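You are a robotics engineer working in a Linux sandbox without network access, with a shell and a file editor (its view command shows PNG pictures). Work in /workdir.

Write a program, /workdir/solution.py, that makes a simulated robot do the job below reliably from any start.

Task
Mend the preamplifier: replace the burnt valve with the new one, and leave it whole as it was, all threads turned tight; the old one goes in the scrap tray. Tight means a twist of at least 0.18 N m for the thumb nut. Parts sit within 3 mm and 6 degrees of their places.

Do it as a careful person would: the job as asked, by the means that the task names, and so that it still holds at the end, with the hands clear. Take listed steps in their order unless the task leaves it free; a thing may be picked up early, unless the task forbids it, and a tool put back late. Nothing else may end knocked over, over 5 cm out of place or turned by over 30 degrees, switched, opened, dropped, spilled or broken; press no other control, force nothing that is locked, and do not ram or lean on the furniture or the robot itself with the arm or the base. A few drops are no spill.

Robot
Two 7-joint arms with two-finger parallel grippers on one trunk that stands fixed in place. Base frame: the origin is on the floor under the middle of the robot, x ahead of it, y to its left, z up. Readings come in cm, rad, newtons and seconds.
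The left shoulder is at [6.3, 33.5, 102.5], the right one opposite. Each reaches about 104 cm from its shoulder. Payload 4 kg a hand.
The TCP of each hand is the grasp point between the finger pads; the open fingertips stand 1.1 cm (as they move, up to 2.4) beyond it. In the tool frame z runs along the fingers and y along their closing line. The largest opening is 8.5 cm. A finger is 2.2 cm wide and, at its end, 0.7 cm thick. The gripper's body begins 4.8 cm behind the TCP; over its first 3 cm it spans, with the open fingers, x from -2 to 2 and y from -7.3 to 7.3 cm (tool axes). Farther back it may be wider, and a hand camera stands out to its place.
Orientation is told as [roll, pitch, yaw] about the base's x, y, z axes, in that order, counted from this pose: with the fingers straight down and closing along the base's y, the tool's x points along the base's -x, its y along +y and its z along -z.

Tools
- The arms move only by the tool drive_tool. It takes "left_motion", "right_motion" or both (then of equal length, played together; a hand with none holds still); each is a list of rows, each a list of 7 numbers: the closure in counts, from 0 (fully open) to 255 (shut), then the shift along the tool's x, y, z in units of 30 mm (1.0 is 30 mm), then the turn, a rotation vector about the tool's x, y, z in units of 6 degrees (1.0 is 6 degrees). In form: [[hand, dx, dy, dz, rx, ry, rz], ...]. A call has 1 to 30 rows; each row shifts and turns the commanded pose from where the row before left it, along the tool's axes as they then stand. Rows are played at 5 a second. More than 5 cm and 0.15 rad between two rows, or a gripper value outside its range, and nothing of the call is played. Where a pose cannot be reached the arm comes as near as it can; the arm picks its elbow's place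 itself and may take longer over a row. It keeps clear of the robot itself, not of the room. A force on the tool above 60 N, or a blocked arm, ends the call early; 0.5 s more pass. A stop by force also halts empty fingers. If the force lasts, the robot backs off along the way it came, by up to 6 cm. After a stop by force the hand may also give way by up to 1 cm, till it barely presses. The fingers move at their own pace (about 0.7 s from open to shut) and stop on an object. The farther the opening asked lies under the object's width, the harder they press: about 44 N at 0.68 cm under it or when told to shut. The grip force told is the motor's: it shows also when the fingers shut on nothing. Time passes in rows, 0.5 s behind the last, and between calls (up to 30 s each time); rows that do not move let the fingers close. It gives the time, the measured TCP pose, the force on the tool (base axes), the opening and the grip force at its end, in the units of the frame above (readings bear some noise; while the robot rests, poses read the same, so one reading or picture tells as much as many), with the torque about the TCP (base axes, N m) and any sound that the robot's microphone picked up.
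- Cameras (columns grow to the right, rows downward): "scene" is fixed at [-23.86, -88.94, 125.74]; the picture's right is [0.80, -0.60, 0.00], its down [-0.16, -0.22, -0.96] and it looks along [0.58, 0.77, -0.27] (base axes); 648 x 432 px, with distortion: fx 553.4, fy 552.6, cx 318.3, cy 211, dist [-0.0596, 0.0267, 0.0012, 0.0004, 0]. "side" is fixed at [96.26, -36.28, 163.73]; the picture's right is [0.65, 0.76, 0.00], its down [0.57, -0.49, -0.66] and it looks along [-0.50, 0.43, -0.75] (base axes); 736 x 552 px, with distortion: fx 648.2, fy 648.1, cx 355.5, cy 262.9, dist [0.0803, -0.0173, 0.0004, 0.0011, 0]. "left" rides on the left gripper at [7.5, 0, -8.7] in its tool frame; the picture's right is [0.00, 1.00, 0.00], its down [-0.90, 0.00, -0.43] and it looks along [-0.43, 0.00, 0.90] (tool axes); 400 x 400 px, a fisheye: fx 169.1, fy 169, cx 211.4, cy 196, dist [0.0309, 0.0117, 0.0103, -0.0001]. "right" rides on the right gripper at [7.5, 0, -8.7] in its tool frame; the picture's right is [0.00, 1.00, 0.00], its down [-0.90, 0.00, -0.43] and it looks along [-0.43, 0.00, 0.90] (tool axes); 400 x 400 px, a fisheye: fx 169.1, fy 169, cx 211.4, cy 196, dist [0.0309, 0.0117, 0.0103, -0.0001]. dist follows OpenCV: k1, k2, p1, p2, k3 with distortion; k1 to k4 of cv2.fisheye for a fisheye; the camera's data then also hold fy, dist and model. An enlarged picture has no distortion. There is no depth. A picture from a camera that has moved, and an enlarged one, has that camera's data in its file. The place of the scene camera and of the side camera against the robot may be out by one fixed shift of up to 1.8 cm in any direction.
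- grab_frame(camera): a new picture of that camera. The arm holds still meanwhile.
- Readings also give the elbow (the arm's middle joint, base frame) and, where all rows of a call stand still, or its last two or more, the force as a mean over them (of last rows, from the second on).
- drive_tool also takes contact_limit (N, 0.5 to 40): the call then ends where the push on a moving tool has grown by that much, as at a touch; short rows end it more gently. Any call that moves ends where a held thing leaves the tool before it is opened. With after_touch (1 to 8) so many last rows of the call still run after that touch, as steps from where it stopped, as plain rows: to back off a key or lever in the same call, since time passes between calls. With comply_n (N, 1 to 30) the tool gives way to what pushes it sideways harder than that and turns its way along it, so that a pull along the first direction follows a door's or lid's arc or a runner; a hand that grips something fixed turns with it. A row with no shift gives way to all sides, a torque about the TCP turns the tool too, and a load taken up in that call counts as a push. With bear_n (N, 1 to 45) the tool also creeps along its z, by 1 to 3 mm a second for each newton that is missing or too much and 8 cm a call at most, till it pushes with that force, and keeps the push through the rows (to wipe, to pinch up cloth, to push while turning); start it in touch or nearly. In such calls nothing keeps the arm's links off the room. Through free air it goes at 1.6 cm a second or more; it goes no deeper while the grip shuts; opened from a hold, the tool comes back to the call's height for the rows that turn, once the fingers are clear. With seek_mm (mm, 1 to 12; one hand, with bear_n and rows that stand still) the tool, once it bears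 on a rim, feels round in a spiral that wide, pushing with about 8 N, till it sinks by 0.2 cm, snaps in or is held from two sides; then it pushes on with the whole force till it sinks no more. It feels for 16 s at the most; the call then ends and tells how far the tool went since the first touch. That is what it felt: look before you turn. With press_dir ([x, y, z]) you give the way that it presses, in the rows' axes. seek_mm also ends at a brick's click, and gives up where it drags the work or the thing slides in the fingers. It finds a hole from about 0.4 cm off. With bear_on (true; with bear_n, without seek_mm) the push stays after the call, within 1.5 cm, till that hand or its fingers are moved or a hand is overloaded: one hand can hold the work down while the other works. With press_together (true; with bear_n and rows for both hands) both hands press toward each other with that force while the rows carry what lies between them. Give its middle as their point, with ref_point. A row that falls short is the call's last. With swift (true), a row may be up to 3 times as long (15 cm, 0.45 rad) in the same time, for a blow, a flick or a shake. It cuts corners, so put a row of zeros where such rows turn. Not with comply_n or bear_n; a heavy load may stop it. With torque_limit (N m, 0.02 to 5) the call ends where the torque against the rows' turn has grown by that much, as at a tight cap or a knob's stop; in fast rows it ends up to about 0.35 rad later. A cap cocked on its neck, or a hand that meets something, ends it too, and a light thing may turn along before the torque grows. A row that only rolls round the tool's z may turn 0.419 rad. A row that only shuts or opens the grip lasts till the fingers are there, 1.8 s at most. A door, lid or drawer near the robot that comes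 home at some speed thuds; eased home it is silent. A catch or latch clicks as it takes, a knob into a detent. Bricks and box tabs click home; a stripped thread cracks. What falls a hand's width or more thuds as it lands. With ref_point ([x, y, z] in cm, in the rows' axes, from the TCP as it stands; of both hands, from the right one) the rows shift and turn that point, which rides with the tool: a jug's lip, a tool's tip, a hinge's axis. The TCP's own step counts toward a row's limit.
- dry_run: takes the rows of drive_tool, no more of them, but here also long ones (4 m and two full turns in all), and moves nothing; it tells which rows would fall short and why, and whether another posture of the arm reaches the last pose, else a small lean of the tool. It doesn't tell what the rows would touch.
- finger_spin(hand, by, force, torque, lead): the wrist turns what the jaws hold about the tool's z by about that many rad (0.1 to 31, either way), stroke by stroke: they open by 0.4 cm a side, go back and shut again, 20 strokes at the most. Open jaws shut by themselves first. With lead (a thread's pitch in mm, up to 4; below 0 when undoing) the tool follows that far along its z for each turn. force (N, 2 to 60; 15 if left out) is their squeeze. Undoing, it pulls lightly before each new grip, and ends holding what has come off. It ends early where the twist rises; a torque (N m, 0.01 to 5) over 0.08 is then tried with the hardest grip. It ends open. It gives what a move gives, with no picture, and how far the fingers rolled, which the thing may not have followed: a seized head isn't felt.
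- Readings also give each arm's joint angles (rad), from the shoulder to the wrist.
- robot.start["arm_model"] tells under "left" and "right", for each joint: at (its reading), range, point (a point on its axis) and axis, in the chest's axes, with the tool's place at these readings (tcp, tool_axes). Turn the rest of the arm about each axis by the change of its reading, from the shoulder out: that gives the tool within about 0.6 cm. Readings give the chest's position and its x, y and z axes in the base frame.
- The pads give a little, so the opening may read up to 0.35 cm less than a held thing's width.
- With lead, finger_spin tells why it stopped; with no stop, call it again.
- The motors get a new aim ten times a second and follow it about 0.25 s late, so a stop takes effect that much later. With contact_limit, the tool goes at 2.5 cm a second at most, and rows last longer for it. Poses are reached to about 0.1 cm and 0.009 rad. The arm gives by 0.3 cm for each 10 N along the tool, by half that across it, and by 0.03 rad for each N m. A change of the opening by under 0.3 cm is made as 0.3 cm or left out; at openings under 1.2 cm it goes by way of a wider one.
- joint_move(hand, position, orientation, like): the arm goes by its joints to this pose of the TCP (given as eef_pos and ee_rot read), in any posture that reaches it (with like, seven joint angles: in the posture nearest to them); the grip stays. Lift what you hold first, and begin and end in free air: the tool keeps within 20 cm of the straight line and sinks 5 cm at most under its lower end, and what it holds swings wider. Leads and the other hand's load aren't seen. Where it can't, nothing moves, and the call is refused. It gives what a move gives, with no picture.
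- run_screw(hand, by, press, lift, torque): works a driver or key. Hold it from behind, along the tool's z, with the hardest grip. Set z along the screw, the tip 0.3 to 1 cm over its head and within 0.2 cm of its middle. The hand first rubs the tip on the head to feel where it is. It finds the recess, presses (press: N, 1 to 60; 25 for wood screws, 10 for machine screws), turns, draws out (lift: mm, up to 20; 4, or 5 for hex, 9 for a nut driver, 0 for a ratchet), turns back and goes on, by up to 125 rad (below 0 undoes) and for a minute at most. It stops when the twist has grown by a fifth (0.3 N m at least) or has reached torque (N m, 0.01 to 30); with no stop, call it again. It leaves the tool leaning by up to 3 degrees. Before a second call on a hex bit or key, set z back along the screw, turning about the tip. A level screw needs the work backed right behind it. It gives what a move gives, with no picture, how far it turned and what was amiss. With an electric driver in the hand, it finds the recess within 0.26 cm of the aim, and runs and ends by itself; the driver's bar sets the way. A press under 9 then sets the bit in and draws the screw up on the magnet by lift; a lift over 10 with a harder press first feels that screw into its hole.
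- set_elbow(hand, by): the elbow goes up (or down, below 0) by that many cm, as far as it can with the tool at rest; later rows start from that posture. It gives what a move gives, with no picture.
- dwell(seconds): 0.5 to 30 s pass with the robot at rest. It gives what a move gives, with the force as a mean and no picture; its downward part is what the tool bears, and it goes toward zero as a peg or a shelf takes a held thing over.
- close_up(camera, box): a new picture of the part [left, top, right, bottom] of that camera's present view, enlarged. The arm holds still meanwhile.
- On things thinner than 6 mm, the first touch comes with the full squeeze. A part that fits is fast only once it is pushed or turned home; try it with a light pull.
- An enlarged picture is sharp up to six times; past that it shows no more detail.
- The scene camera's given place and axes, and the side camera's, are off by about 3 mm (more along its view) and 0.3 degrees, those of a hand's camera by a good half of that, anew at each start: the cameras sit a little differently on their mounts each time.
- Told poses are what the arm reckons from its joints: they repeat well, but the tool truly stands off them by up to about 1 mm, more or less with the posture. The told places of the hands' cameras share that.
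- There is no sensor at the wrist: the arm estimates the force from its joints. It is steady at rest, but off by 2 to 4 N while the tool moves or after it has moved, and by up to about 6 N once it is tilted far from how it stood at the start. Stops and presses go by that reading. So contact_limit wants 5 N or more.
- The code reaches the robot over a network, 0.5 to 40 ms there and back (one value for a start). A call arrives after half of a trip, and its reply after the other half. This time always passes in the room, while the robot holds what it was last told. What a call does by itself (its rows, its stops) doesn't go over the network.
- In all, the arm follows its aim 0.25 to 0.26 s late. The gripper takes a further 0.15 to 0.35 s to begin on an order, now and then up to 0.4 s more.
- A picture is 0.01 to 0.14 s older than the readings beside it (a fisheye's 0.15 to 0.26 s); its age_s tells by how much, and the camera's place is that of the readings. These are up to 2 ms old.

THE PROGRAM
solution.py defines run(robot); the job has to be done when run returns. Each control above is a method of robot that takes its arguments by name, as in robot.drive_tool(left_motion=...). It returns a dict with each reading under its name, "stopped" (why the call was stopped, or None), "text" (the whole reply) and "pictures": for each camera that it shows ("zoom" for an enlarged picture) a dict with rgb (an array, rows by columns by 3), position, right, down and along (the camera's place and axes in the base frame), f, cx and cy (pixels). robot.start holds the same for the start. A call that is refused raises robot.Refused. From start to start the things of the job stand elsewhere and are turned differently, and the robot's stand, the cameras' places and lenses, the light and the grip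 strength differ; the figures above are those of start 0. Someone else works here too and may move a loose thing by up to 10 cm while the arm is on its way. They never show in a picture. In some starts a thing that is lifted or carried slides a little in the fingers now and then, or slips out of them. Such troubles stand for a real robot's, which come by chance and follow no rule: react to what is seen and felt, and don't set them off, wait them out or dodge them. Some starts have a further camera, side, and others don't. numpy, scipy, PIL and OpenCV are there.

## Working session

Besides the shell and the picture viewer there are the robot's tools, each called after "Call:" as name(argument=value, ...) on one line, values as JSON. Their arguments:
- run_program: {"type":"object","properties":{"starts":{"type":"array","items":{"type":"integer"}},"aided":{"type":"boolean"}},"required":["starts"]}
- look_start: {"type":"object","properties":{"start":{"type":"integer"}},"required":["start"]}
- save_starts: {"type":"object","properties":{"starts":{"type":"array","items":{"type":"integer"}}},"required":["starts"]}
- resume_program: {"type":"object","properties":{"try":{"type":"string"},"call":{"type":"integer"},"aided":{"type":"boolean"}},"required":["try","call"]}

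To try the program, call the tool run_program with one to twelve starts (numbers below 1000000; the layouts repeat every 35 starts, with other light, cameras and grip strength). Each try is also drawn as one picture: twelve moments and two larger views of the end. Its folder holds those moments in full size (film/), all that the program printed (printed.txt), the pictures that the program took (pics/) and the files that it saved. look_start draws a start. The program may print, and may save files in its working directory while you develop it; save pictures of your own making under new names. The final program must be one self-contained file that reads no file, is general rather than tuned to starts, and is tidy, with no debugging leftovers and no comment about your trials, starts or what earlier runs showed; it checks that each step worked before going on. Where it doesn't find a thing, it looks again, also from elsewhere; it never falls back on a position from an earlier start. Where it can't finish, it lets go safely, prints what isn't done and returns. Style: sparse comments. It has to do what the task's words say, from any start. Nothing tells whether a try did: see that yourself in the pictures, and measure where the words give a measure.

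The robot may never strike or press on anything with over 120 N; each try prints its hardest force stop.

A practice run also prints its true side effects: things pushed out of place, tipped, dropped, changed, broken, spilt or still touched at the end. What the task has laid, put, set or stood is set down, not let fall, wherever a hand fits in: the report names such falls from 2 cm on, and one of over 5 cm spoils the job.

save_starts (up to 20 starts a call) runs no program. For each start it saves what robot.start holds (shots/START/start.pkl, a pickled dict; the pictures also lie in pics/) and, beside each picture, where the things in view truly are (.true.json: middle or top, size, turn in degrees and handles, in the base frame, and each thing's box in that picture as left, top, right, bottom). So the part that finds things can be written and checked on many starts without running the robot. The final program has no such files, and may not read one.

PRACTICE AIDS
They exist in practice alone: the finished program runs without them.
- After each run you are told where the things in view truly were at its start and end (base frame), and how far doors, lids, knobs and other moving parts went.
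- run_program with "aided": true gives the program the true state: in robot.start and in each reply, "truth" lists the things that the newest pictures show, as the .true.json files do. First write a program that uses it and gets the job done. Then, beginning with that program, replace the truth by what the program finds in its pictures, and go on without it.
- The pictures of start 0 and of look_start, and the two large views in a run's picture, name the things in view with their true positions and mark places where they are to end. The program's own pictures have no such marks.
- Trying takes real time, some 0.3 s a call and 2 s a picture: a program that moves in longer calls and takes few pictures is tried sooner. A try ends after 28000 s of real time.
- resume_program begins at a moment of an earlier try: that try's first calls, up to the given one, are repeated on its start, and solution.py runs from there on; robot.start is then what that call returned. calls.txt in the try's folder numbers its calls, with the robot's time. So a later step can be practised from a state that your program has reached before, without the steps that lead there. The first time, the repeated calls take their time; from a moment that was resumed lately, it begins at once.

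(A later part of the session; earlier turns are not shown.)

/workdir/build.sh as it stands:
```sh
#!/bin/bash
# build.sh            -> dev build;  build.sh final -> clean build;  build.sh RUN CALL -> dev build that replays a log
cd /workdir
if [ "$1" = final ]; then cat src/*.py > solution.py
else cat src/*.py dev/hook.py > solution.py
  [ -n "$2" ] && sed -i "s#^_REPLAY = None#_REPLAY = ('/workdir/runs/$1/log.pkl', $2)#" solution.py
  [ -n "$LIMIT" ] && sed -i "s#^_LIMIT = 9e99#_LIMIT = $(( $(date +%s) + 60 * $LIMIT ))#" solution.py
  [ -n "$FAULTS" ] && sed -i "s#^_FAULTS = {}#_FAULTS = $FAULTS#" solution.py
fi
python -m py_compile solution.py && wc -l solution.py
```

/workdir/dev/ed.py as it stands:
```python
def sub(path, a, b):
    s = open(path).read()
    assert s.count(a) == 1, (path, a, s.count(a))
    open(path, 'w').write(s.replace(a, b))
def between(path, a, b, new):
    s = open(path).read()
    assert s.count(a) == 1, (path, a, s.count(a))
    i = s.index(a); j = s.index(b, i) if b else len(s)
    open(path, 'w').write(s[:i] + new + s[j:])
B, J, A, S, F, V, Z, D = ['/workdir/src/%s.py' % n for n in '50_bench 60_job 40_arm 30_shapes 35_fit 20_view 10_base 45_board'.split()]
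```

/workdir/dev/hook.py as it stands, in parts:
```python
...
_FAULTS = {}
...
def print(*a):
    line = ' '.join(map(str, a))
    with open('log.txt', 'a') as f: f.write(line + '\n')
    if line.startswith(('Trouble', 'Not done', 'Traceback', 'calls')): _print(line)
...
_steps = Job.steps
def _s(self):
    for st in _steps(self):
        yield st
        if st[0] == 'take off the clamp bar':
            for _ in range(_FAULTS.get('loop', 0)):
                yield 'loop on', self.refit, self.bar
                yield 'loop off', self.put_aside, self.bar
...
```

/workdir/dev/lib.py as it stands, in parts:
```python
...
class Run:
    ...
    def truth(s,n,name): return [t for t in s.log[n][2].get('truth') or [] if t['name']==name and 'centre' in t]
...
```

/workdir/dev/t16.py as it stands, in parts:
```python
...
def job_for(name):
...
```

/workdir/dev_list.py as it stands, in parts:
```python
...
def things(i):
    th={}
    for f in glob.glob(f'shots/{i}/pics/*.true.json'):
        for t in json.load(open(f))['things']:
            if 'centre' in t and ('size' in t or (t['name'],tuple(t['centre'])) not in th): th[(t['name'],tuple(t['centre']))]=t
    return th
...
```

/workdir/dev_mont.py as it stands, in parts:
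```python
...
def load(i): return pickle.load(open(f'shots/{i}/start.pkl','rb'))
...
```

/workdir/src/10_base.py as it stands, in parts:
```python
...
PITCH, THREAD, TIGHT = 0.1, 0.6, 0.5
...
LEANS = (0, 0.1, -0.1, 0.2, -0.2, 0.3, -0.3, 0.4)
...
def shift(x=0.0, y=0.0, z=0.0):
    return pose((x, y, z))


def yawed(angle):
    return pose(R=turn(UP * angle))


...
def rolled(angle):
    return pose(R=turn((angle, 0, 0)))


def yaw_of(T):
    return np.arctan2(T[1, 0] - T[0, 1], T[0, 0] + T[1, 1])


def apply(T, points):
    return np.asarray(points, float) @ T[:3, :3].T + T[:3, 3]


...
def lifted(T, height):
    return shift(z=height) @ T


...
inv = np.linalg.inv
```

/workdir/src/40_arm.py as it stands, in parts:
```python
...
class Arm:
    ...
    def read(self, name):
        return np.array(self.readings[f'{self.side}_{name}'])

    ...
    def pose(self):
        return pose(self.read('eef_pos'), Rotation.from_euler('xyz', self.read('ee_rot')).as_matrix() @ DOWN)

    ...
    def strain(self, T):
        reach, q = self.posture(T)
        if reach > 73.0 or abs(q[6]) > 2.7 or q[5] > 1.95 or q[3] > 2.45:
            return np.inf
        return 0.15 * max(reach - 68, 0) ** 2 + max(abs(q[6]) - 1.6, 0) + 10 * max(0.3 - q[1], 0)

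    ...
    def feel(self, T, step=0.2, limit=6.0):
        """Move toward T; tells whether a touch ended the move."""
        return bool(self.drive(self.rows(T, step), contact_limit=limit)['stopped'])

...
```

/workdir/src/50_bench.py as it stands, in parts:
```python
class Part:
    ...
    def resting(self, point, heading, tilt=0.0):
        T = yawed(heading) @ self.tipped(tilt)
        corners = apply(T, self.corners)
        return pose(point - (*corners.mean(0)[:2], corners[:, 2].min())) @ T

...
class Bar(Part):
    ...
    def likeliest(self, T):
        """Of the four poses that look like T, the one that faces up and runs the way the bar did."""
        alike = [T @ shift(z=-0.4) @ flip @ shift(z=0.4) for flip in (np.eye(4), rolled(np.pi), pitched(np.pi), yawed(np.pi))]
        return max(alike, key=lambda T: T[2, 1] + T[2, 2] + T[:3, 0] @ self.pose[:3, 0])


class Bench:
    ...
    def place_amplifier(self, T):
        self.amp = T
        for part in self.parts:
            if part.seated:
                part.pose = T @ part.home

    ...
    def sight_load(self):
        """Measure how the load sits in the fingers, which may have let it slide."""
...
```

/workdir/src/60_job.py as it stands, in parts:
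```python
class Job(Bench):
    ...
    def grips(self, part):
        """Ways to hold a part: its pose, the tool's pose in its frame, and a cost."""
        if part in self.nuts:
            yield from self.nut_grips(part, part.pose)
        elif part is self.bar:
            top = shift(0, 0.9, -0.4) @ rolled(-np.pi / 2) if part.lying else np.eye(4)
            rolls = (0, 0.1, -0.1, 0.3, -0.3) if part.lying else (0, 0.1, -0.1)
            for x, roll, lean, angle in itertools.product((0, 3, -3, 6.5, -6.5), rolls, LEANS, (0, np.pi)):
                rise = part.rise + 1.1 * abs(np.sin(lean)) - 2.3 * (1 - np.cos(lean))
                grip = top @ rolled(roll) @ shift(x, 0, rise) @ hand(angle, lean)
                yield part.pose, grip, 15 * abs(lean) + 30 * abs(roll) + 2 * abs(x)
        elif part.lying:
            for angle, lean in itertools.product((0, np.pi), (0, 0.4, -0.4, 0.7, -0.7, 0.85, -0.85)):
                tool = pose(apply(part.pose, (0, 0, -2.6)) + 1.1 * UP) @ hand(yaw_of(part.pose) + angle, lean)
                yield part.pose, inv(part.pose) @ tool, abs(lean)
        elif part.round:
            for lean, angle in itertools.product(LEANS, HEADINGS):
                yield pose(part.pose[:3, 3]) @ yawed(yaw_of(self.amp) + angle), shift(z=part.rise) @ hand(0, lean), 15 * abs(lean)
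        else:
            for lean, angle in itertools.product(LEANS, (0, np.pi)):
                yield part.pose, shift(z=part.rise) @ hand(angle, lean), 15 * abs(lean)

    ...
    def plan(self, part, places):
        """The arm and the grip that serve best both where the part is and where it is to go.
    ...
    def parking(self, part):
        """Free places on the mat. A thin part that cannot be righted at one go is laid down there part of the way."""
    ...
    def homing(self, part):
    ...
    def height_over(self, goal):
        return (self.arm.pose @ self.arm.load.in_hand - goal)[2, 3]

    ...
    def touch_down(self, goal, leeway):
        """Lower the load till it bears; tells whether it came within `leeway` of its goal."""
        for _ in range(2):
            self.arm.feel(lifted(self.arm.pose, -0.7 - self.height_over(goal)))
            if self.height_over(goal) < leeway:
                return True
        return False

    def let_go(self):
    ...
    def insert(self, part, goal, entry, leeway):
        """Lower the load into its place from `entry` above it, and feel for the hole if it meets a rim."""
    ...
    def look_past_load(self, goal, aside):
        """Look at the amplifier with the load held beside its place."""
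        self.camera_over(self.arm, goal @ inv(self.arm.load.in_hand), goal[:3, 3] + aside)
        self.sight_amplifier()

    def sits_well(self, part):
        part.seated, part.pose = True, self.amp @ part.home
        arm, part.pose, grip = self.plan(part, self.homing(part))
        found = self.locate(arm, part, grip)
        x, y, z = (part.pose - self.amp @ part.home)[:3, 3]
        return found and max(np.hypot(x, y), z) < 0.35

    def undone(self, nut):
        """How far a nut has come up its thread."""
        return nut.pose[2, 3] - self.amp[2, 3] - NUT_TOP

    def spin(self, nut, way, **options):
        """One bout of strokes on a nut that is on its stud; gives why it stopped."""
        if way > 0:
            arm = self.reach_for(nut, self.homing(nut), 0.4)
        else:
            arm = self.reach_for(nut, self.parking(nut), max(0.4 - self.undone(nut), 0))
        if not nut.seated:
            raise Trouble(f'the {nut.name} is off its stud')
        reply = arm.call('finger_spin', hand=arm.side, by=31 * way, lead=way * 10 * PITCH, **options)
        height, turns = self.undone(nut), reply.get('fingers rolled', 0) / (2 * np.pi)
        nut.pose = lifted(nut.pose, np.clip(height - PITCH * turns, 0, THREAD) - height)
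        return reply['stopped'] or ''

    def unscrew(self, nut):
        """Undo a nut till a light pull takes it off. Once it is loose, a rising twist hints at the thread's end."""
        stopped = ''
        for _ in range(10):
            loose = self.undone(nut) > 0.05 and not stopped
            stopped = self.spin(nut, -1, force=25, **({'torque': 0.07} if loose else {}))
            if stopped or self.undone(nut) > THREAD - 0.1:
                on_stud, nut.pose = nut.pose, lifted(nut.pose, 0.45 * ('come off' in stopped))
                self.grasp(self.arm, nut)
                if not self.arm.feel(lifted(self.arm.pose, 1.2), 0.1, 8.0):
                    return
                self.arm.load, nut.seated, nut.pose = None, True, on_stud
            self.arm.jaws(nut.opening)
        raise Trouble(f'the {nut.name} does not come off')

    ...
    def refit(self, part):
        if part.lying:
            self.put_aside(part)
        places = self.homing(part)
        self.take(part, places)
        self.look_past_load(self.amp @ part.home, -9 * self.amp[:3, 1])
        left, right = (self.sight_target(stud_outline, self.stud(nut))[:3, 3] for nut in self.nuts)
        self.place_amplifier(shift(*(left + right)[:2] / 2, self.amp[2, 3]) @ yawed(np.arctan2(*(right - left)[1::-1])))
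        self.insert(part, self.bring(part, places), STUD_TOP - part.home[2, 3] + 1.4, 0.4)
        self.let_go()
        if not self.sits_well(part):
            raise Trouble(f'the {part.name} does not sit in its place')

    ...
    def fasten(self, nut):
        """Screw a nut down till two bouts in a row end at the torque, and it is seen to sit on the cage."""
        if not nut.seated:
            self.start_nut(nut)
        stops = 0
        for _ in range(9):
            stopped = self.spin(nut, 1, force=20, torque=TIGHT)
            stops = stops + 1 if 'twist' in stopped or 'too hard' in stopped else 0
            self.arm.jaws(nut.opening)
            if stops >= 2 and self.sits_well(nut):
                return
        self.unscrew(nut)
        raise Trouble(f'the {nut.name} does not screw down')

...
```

View /workdir/v/m.png

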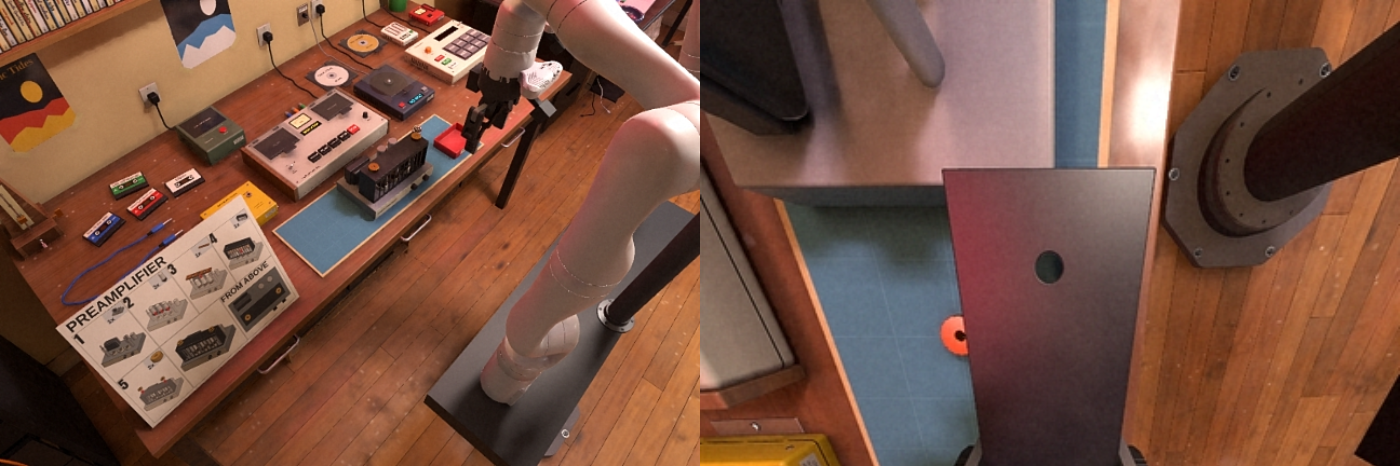

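```bash
cd /workdir && python - <<'E'
exec(open('dev/ed.py').read())
sub(J,'''        """Lower the load till it bears; tells whether it came within `leeway` of its goal."""
        for _ in range(2):
            self.arm.feel(lifted(self.arm.pose, -0.7 - self.height_over(goal)))
            if self.height_over(goal) < leeway:
''','''        """Lower the load till it bears; tells whether it came within `leeway` of its goal."""
        for _ in range(2):
            self.arm.feel(lifted(self.arm.pose, -0.7 - self.height_over(goal)))
            if self.height_over(goal) > leeway:
                self.sight_load()
            if self.height_over(goal) <= leeway:
''')
sub(J,'''gives why it stopped."""''','''gives why it stopped and how far the fingers rolled."""''')
sub(J,'''        height, turns = self.undone(nut), reply.get('fingers rolled', 0) / (2 * np.pi)
        nut.pose = lifted(nut.pose, np.clip(height - PITCH * turns, 0, THREAD) - height)
        return reply['stopped'] or \'\'
''','''        height, angle = self.undone(nut), reply.get('fingers rolled', 0)
        nut.pose = lifted(nut.pose, np.clip(height - PITCH * angle / (2 * np.pi), 0, THREAD) - height)
        return reply['stopped'] or '', angle
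''')
sub(J,"stopped = self.spin(nut, -1,","stopped, _ = self.spin(nut, -1,")
sub(J,'''till two bouts in a row end at the torque, and''','''till bout after bout ends at the torque, and''')
sub(J,'''        for _ in range(9):
            stopped = self.spin(nut, 1, force=20, torque=TIGHT)''','''        for _ in range(12):
            stopped, angle = self.spin(nut, 1, force=20, torque=TIGHT)''')
sub(J,"if stops >= 2 and self.sits_well(nut):","if stops >= (2 if angle < 1 else 3) and self.sits_well(nut):")
E
grep -nE "BAR|Trouble" runs/035_start19/log.txt | cut -c1-200 | head -30
cat > dev/t22.py <<'E'
# reach of the look past the bar, over all layouts
exec(open('dev/lib.py').read())
sys.path.insert(0,'.'); from dev_list import things
class R: pass
for i in range(35):
    r=R(); r.start=pickle.load(open(f'shots/{i}/start.pkl','rb')); ch=[t for k,t in things(i).items() if k[0]=='preamplifier chassis'][0]
    j=Job(r); A=shift(*ch['centre'][:2],76.9)@yawed(np.radians(ch['yaw']))@shift(y=-1.9)
    j.place_amplifier(A); j.board=A; j.new.pose, j.tray.pose = A @ shift(17.5, 6.4, 7.9), A @ shift(27.2, -1.6, 3.0)
    for a in j.arms: a.calibrated=np.hypot(*(A[:3,3]-a.shoulder)[:2])<84
    for p in (*j.nuts,j.cage,j.bar): p.seated=False; p.pose=p.resting(apply(A,(*p.spots[0],0)),yaw_of(A))
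    p=j.bar; pl=j.homing(p); arm,start,grip=j.plan(p,pl); j.arm=arm; arm.load=p; p.in_hand=inv(grip)
    got=[]; j.travel=lambda arm,T: got.append(T); j.sight_amplifier=lambda:None
    for v in (7,-9): j.look_past_load(A@p.home,v*A[:3,1])
    print(i,arm.side[0],*[(np.round((inv(A)@T)[:3,3],1).tolist(),round(float(arm.strain(T)),1)) for T in got],'grip',np.round(grip[:3,3],1))
E
python dev/t22.py
```

```text
233:Trouble INJECTED clamp bar at [ 0.1  0.1 16.3]
235:Trouble: the clamp bar left the fingers.
261:Trouble INJECTED clamp bar at [-7.4  1.7 18.5]
263:Trouble: the clamp bar left the fingers.
282:  BAR #307 [-4.2, 3.17, 5.32] y0.74 t0.7,-36.2 pitch -0 ([-4.2, 3.3, 5.5], 142)
284:Trouble: no hand can get at the clamp bar.
303:  BAR #328 [-4.19, 3.18, 5.47] y0.68 t1.0,-37.2 pitch -1 ([-4.2, 3.3, 5.5], 142)
305:Trouble: no hand can get at the clamp bar.
324:  BAR #349 [-4.21, 3.18, 5.41] y0.75 t0.7,-36.4 pitch -0 ([-4.2, 3.3, 5.5], 142)
326:Trouble: no hand can get at the clamp bar.
345:  BAR #370 [-4.22, 3.16, 5.4] y0.75 t0.5,-36.4 pitch -0 ([-4.2, 3.3, 5.5], 142)
347:Trouble: no hand can get at the clamp bar.
366:  BAR #391 [-4.21, 3.19, 5.47] y0.68 t1.0,-36.4 pitch -1 ([-4.2, 3.3, 5.5], 142)
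368:Trouble: no hand can get at the clamp bar.
387:  BAR #412 [-4.19, 3.2, 5.48] y0.83 t0.8,-36.7 pitch -0 ([-4.2, 3.3, 5.5], 142)
389:Trouble: no hand can get at the clamp bar.
0 l ([-7.5, 7.0, 18.5], 0.0) ([-7.5, -9.0, 18.5], 0.0) grip [0.  0.  1.4]
1 l ([-7.6, 7.0, 18.5], 1.0) ([-7.6, -9.0, 18.5], 0.0) grip [0.  0.  1.4]
2 l ([-7.5, 7.0, 18.5], 0.0) ([-7.5, -9.0, 18.5], 0.0) grip [0.  0.  1.4]
3 r ([5.7, 7.1, 18.6], 0.0) ([5.7, -8.9, 18.6], 0.2) grip [0.  0.  1.5]
4 l ([-7.5, 7.0, 18.5], 0.0) ([-7.5, -9.0, 18.5], 0.0) grip [0.  0.  1.4]
5 l ([-7.5, 7.0, 18.5], 1.5) ([-7.5, -9.0, 18.5], 0.0) grip [0.  0.  1.4]
6 l ([-7.7, 5.8, 18.5], 2.4) ([-7.5, -9.0, 18.5], 0.0) grip [0.  0.  1.4]
7 l ([-7.5, 7.0, 18.5], 0.0) ([-7.5, -9.0, 18.5], 0.0) grip [0.  0.  1.4]
8 l ([-7.5, 7.0, 18.5], 1.1) ([-7.5, -9.0, 18.5], 0.0) grip [0.  0.  1.4]
9 l ([-7.5, 7.0, 18.5], 0.0) ([-7.5, -9.0, 18.5], 0.0) grip [0.  0.  1.4]
10 l ([-7.5, 7.0, 18.5], 0.0) ([-7.5, -9.0, 18.5], 0.9) grip [0.  0.  1.4]
11 l ([-7.5, 7.0, 18.5], 0.4) ([-7.5, -9.0, 18.5], 0.0) grip [0.  0.  1.4]
12 l ([-7.1, 6.0, 18.6], 2.4) ([-6.6, -9.0, 18.6], 0.0) grip [0.  0.  1.4]
13 l ([-7.6, 7.0, 18.5], 0.0) ([-7.6, -9.0, 18.5], 1.0) grip [0.  0.  1.4]
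14 l ([-6.6, 4.6, 18.6], 2.4) ([-5.6, -9.0, 18.6], 0.0) grip [0.  0.  1.5]
15 r ([7.4, 6.8, 18.5], 0.0) ([7.4, -9.2, 18.5], 2.0) grip [0.  0.  1.4]
16 l ([-7.6, 7.0, 18.5], 0.0) ([-7.6, -9.0, 18.5], 0.1) grip [0.  0.  1.4]
17 l ([-7.5, 7.0, 18.5], 0.0) ([-7.5, -9.0, 18.5], 0.0) grip [0.  0.  1.4]
18 l ([-7.6, 7.4, 18.7], 2.4) ([-7.5, -8.1, 18.7], 0.0) grip [ 0.  -0.1  1.3]
19 l ([-7.5, 7.0, 18.5], 1.5) ([-7.5, -9.0, 18.5], 0.0) grip [0.  0.  1.4]
20 l ([-7.5, 7.0, 18.5], 0.0) ([-7.5, -9.0, 18.5], 0.0) grip [0.  0.  1.4]
21 l ([-7.5, 7.0, 18.5], 0.0) ([-7.5, -9.0, 18.5], 0.0) grip [0.  0.  1.4]
22 l ([-6.7, 3.8, 18.6], 2.4) ([-5.6, -9.0, 18.6], 0.0) grip [0.  0.  1.5]
23 l ([-7.5, 7.1, 18.5], 0.0) ([-7.5, -8.9, 18.5], 0.0) grip [0.  0.  1.4]
24 l ([-7.6, 6.9, 18.5], 0.0) ([-7.6, -9.1, 18.5], 0.0) grip [0.  0.  1.4]
25 l ([-7.5, 7.0, 18.5], 0.0) ([-7.5, -9.0, 18.5], 2.4) grip [0.  0.  1.4]
26 l ([-7.5, 7.0, 18.5], 1.8) ([-7.5, -9.0, 18.5], 0.0) grip [0.  0.  1.4]
27 l ([-7.5, 7.0, 18.5], 0.0) ([-7.5, -9.0, 18.5], 0.5) grip [0.  0.  1.4]
28 l ([-7.5, 7.0, 18.5], 0.0) ([-7.5, -9.0, 18.5], 0.0) grip [0.  0.  1.4]
29 l ([-7.1, 5.9, 18.6], 2.4) ([-6.6, -9.0, 18.6], 0.0) grip [0.  0.  1.4]
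30 l ([-7.5, 7.0, 18.5], 0.1) ([-7.5, -9.1, 18.5], 0.0) grip [0.  0.  1.4]
31 l ([-7.5, 7.0, 18.5], 0.1) ([-7.5, -9.0, 18.5], 0.0) grip [0.  0.  1.4]
32 l ([-7.5, 7.0, 18.5], 0.0) ([-7.5, -9.0, 18.5], 2.3) grip [0.  0.  1.4]
33 l ([-7.5, 7.0, 18.5], 1.7) ([-7.5, -9.0, 18.5], 0.0) grip [0.  0.  1.4]
34 l ([-7.9, 6.0, 18.5], 2.4) ([-7.5, -9.0, 18.5], 0.0) grip [0.  0.  1.4]
```

```bash
cd /workdir && python - <<'E'
exec(open('dev/ed.py').read())
sub(J,'''            rolls = (0, 0.1, -0.1, 0.3, -0.3) if part.lying else (0, 0.1, -0.1)
            for x, roll, lean, angle in itertools.product((0, 3, -3, 6.5, -6.5), rolls, LEANS, (0, np.pi)):
''','''            offsets, rolls = (0, 3, -3, 6.5, -6.5, 8.5, -8.5), (0, 0.1, -0.1, 0.3, -0.3, 0.45, -0.45)
            for x, roll, lean, angle in itertools.product(offsets, rolls, LEANS, (0, np.pi)):
''')
sub(J,"self.look_past_load(self.amp @ part.home, -9 * self.amp[:3, 1])","self.look_past_load(self.amp @ part.home, (7 if part is self.bar else -9) * self.amp[:3, 1])")
E
cat > dev/t23.py <<'E'
__name__='x'; exec(open('dev/t16.py').read())
j=job_for('035_start19'); A=j.amp
for p in (*j.nuts,j.cage): p.seated=False; p.pose=p.resting(apply(A,(*p.spots[0],0)),yaw_of(A))
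p=j.bar; p.seated=False; j.arm=j.arms[0]
for c,roll in (((-4.2,3.2,5.45),39),((-1,3.2,5.45),39),((3,3.4,5.45),39),((-4.2,3.2,5.7),90),((0,3.4,4.4),0),((-3,3.2,4.4),0),((0,-3.3,4.4),0),((2,-2.6,5.45),-39),((-4.2,3.2,5.45),-39)):
    p.pose=A@shift(*c)@rolled(np.radians(roll))@shift(z=0.4); p.pose=p.likeliest(p.pose); t=time.time()
    for name,pl in (('park',j.parking(p)),('home',j.homing(p))):
        try:
            arm,start,grip=j.plan(p,pl); T=inv(A)@start@grip
            print(c,roll,name,arm.side,'tool',np.round(T[:3,3],1),'z',np.round(T[:3,2],2),'x',np.round(T[:3,0],1),'cramped',p.cramped,'%.1fs'%(time.time()-t))
        except Trouble as e: print(c,roll,name,e,'%.1fs'%(time.time()-t))
E
python dev/t23.py
```

```text
(-4.2, 3.2, 5.45) 39 park no hand can get at the clamp bar 12.8s
(-4.2, 3.2, 5.45) 39 home left tool [-12.7   2.6   7.2] z [-0.2   0.22 -0.95] x [-1.  -0.   0.2] cramped True 18.0s
(-1, 3.2, 5.45) 39 park no hand can get at the clamp bar 13.6s
(-1, 3.2, 5.45) 39 home no hand can get at the clamp bar 27.1s
(3, 3.4, 5.45) 39 park left tool [11.5  2.6  7. ] z [-0.    0.37 -0.93] x [1. 0. 0.] cramped False 2.9s
(3, 3.4, 5.45) 39 home left tool [11.5  2.6  7. ] z [-0.    0.37 -0.93] x [1. 0. 0.] cramped False 5.8s
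(-4.2, 3.2, 5.7) 90 park left tool [-12.7   3.2   8. ] z [-0.1 -0.  -1. ] x [ 1.   0.  -0.1] cramped False 1.6s
(-4.2, 3.2, 5.7) 90 home no hand can get at the clamp bar 9.4s
(0, 3.4, 4.4) 0 park no hand can get at the clamp bar 7.9s
(0, 3.4, 4.4) 0 home no hand can get at the clamp bar 15.9s
(-3, 3.2, 4.4) 0 park no hand can get at the clamp bar 7.2s
(-3, 3.2, 4.4) 0 home no hand can get at the clamp bar 15.0s
(0, -3.3, 4.4) 0 park no hand can get at the clamp bar 10.7s
(0, -3.3, 4.4) 0 home no hand can get at the clamp bar 21.4s
(2, -2.6, 5.45) -39 park no hand can get at the clamp bar 2.4s
(2, -2.6, 5.45) -39 home no hand can get at the clamp bar 4.9s
(-4.2, 3.2, 5.45) -39 park no hand can get at the clamp bar 1.4s
(-4.2, 3.2, 5.45) -39 home no hand can get at the clamp bar 2.8s
```

```bash
cd /workdir && python dev/slips.py '01*' '020*' '021*' '030*' '035*' 2>&1 | cut -c1-260; grep -h "left the fingers" runs/0[0-3]*/log.txt | sort | uniq -c
```

```text
Traceback (most recent call last):
  File "/workdir/dev/slips.py", line 4, in <module>
    r=Run(d[5:]); out=[]; held=None; total=0
  File "<string>", line 22, in __init__
FileNotFoundError: [Errno 2] No such file or directory: '/workdir/runs/010_start0/log.pkl'
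     27 Trouble: the clamp bar left the fingers.
      9 Trouble: the left nut left the fingers.
      3 Trouble: the right nut left the fingers.
```

```bash
cd /workdir && python dev/slips.py '020*' '021*' '030*' '035*' 2>&1 | cut -c1-260; for d in runs/020* runs/021* runs/030* runs/035*; do a=$(grep -c "left the fingers" $d/log.txt); b=$(grep -c INJECTED $d/log.txt); [ $a != $b ] && echo $d $a $b $(grep "left the fingers" $d/log.txt | sort -u | cut -c10-22); done
```

```text
020_start0 held 247s 
020_start12 held 254s 224 cage +16s [0.1,0.0,0.6] t5
020_start18 held 253s 230 cage +8s [-0.1,0.0,0.7]; 459 cage +4s [0.0,-0.0,0.5]
020_start25 held 253s 
020_start3 held 261s 
020_start32 held 269s 
021_start1 held 0s 
021_start10 held 256s 
021_start11 held 256s 477 cage +4s [-0.0,-0.0,0.3]; 640 nut +2s DROP
021_start13 held 33s 160 nut +5s DROP t90
021_start14 held 258s 
021_start2 held 258s 457 cage +6s [-0.0,-0.1,0.4]
021_start4 held 272s 274 cage +4s [0.1,0.0,0.7]; 452 bar +4s DROP; 473 bar +4s DROP; 493 bar +2s DROP
021_start5 held 254s 
021_start6 held 261s 123 nut +2s [0.0,0.1,1.1] t4; 406 bar +4s [-0.0,-0.0,0.4]
021_start7 held 336s 
021_start8 held 274s 556 nut +7s DROP; 581 nut +4s DROP; 676 nut +9s [-0.0,0.1,0.3]
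021_start9 held 205s 190 nut +7s DROP; 278 cage +41s [0.3,0.1,-0.1]; 294 cage +62s [0.3,-0.0,-0.1] t4; 325 cage +103s [0.4,0.0,-0.2] t4
030_start1 held 251s 
030_start15 held 266s 
030_start16 held 257s 365 bar +2s DROP
030_start17 held 225s 
030_start19 held 259s 243 nut +19s [0.1,-0.3,-0.0]; 350 cage +16s [-0.1,0.1,0.6]
030_start22 held 263s 263 bar +7s [-0.2,-0.0,0.3]
030_start24 held 256s 
030_start27 held 262s 
030_start29 held 198s 467 bar +4s [0.0,-0.1,0.5]; 468 bar +5s DROP t97
030_start31 held 263s 480 cage +23s [0.1,0.0,0.5]
030_start34 held 345s 523 nut +4s DROP t180; 644 nut +4s DROP t38
030_start4 held 260s 528 nut +3s DROP
035_start13 held 352s 92 nut +7s DROP; 288 cage +2s [0.1,0.0,1.5]; 363 bar +7s [-0.1,-0.1,0.3]
035_start17 held 319s 255 bar +8s DROP; 331 bar +4s DROP; 626 cage +11s [0.1,0.1,0.4]; 797 nut +8s [-0.1,-0.0,-0.3]
035_start19 held 91s 123 nut +10s [0.3,-0.2,0.1]; 197 nut +19s [0.3,-0.2,0.1]; 258 bar +3s DROP; 287 bar +6s DROP t142
035_start20 held 328s 188 nut +10s [-0.1,0.1,-0.4]; 233 cage +22s [-0.0,0.0,1.1]
035_start21 held 312s 614 nut +8s DROP
035_start23 held 322s 300 bar +6s DROP; 664 nut +8s DROP
035_start26 held 337s 288 bar +6s DROP; 331 bar +6s DROP; 371 bar +4s DROP; 424 bar +13s DROP t15
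035_start28 held 130s 116 nut +10s DROP; 325 bar +4s DROP; 370 bar +10s DROP
035_start29 held 355s 208 nut +28s [0.0,-0.0,-0.3]; 343 bar +4s DROP; 581 bar +4s DROP; 624 bar +4s DROP
035_start30 held 314s 279 bar +7s [-0.0,-0.0,0.3]; 314 bar +3s DROP
035_start33 held 135s 269 bar +3s DROP; 332 bar +4s DROP; 378 bar +9s DROP t90; 876 nut +2s DROP; 877 nut +4s DROP
035_start9 held 335s 271 bar +9s DROP; 315 bar +4s DROP; 585 bar +6s DROP; 626 bar +4s DROP
runs/020_start0
runs/020_start12
runs/020_start18
runs/020_start25
runs/020_start3
runs/020_start32
runs/021_start11 1 0 the right nut
runs/021_start13 1 0 the right nut
runs/021_start4 3 0 the clamp bar
runs/021_start8 2 0 the left nut
runs/021_start9 1 0 the right nut
runs/030_start16 1 0 the clamp bar
runs/030_start29 1 0 the clamp bar
runs/030_start34 2 0 the left nut
runs/030_start4 1 0 the left nutgrep: runs/020_start0/log.txt: No such file or directory
grep: runs/020_start0/log.txt: No such file or directory
grep: runs/020_start0/log.txt: No such file or directory
grep: runs/020_start12/log.txt: No such file or directory
grep: runs/020_start12/log.txt: No such file or directory
grep: runs/020_start12/log.txt: No such file or directory
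grep: runs/020_start18/log.txt: No such file or directory
grep: runs/020_start18/log.txt: No such file or directory
grep: runs/020_start18/log.txt: No such file or directory
grep: runs/020_start25/log.txt: No such file or directory
grep: runs/020_start25/log.txt: No such file or directory
grep: runs/020_start25/log.txt: No such file or directory
grep: runs/020_start3/log.txt: No such file or directory
grep: runs/020_start3/log.txt: No such file or directory
grep: runs/020_start3/log.txt: No such file or directory
grep: runs/020_start32/log.txt: No such file or directory
grep: runs/020_start32/log.txt: No such file or directory
grep: runs/020_start32/log.txt: No such file or directory
```

```bash
cd /workdir && cat > dev/moves.py <<'E'
# things that moved while the hands were far from them
exec(open('dev/lib.py').read())
for d in sorted(sum([glob.glob('runs/'+g) for g in sys.argv[1:]],[])):
    r=Run(d[5:]); out=[]; last={}
    for n,(c,k,rep) in enumerate(r.log):
        ts=[t for t in rep.get('truth') or [] if 'centre' in t and 'size' in t]
        if 'left_eef_pos' not in rep: continue
        hands=np.array([rep['left_eef_pos'],rep['right_eef_pos']])
        for name in {t['name'] for t in ts}:
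            now=[np.array(t['centre']) for t in ts if t['name']==name]
            if name in last and len(last[name][0])==len(now):
                for p in now:
                    dd=min(np.linalg.norm(p-q) for q in last[name][0])
                    q=min(last[name][0],key=lambda q:np.linalg.norm(p-q))
                    if dd>1.0 and np.linalg.norm(hands-p,axis=1).min()>7 and np.linalg.norm(last[name][1]-q,axis=1).min()>7 and n-last[name][2]<3: out.append('%d %s %.1f'%(n,name,dd))
            last[name]=(now,hands,n)
    if out: print(d[5:],'; '.join(out)[:300])
E
python dev/moves.py '020*' '021*' '030*' '035*'; grep -h "LOC.*False" runs/021*/log.txt runs/030*/log.txt | cut -c1-170 | head -30
```

```text
020_start12 629 thumb nut 6.8
021_start9 190 thumb nut 6.6
030_start17 596 thumb nut 6.6
030_start4 492 thumb nut 9.5
035_start23 631 thumb nut 7.7
  LOC #416 clamp bar False [72.52, 19.17, 77.65] y-88.58 t-0.0,-0.0 by [2.63, -1.44, 0.0] clamp bar err[-0.08, 0.17, -0.05]
  LOC #563 left nut False [61.9, 19.65, 78.67] y-31.33 t0.0,0.0 by [-0.28, -0.91, 0.0] thumb nut err[0.0, -0.05, 0.17]
  LOC #197 right nut False [59.51, 22.63, 78.43] y62.05 t-0.0,-0.0 by [0.47, 0.99, 0.0] thumb nut err[0.01, -0.07, -0.07]
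  LOC #611 right nut False [57.56, -12.42, 81.53] y14.32 t55.5,14.2 by [2.97, -9.65, 2.95] burnt valve err[0.46, 0.48, 1.03]
  LOC #638 right nut False [60.89, -3.77, 78.58] y-0.00 t-0.0,0.0 by [3.33, 8.66, -2.95] thumb nut err[-0.21, -0.07, 0.08]
  LOC #505 left nut False [55.02, 37.49, 78.61] y-0.00 t0.0,0.0 by [-2.11, 9.35, -0.0] thumb nut err[0.12, -0.11, 0.11]
```

```bash
cd /workdir && python - <<'E'
exec(open('/workdir/dev/lib.py').read())
for name,n in (('020_start12',629),('021_start9',190),('030_start17',596),('030_start4',492),('035_start23',631)):
    r=Run(name); ch=r.truth(0,'preamplifier chassis') or r.truth(n,'preamplifier chassis'); ch=ch[0]
    A=shift(*ch['centre'][:2],76.9)@yawed(np.radians(ch['yaw']))@shift(y=-1.9)
    for m in (n-1,n):
        rep=r.log[m][2]; print(name,m,r.log[m][0],[(np.round(apply(inv(A),t['centre']),1).tolist(),t['yaw']) for t in r.truth(m,'thumb nut')],[np.round(apply(inv(A),rep[h+'_eef_pos']),0).tolist() for h in ('left','right')])
E
```

```text
020_start12 628 drive_tool [([-8.3, -0.0, 13.7], -80.0), ([30.8, 7.8, 0.8], -73.0)] [[-45.0, -12.0, 39.0], [31.0, 8.0, 18.0]]
020_start12 629 drive_tool [([-8.3, -0.0, 13.7], -80.0), ([24.0, 8.4, 0.8], -73.0)] [[-45.0, -12.0, 39.0], [31.0, 8.0, 5.0]]
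021_start9 189 drive_tool [([-19.3, 1.1, 0.8], 110.0), ([8.3, 0.0, 17.9], -161.0)] [[8.0, -0.0, 20.0], [42.0, -10.0, 39.0]]
021_start9 190 drive_tool [([-19.3, 1.1, 0.8], 110.0), ([-13.7, -2.3, 0.8], -155.0)] [[-18.0, 1.0, 19.0], [42.0, -10.0, 39.0]]
030_start17 595 drive_tool [([-8.2, 0.0, 13.7], -51.0), ([17.1, -4.8, 0.8], -130.0)] [[17.0, -5.0, 18.0], [54.0, -8.0, 39.0]]
030_start17 596 drive_tool [([-8.2, 0.0, 13.7], -51.0), ([17.9, 1.7, 0.8], -127.0)] [[17.0, -5.0, 5.0], [54.0, -8.0, 39.0]]
030_start4 491 drive_tool [([-19.7, 1.2, 0.8], -35.0), ([16.9, -4.4, 0.8], -130.0)] [[-20.0, 1.0, 19.0], [48.0, -3.0, 39.0]]
030_start4 492 drive_tool [([-28.9, -1.2, 0.8], -37.0), ([16.9, -4.4, 0.8], -130.0)] [[-20.0, 1.0, 5.0], [48.0, -3.0, 39.0]]
035_start23 630 drive_tool [([-19.5, 0.9, 0.8], 149.0), ([17.1, -4.5, 0.8], -137.0)] [[-20.0, 1.0, 18.0], [46.0, -6.0, 39.0]]
035_start23 631 drive_tool [([-26.2, -2.8, 0.8], 148.0), ([17.1, -4.5, 0.8], -137.0)] [[-20.0, 1.0, 5.0], [46.0, -6.0, 39.0]]
```

```bash
cd /workdir && python - <<'E'
exec(open('dev/ed.py').read())
sub('dev/hook.py','''    for st in _steps(self):
        yield st
''','''    rng = np.random.default_rng(int(1000 * abs(self.arms[0].readings['left_eef_pos'][0])) + _FAULTS.get('seed', 0))
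    def wrong(part):
        if rng.random() < _FAULTS.get('move', 0):
            a, d = rng.uniform(0, 2 * np.pi), rng.uniform(3, 10)
            part.pose = shift(d * np.cos(a), d * np.sin(a)) @ part.pose
            print('Trouble MOVED', part.name, np.round(apply(inv(self.amp), part.pose[:3, 3]), 1))
    for st in _steps(self):
        if 'move' in _FAULTS:
            if st[0].startswith('put back'): yield 'move', wrong, st[2]
            if st[0].startswith('plug'): yield 'move', wrong, self.new
            if st[0].endswith('tray'): yield 'move', wrong, self.tray
        yield st
''')
E
LIMIT=75 FAULTS="{'bar':(0.3,2),'nut':(0.3,1),'seed':2,'move':0.4}" ./build.sh
```

```text
1607 solution.py
```

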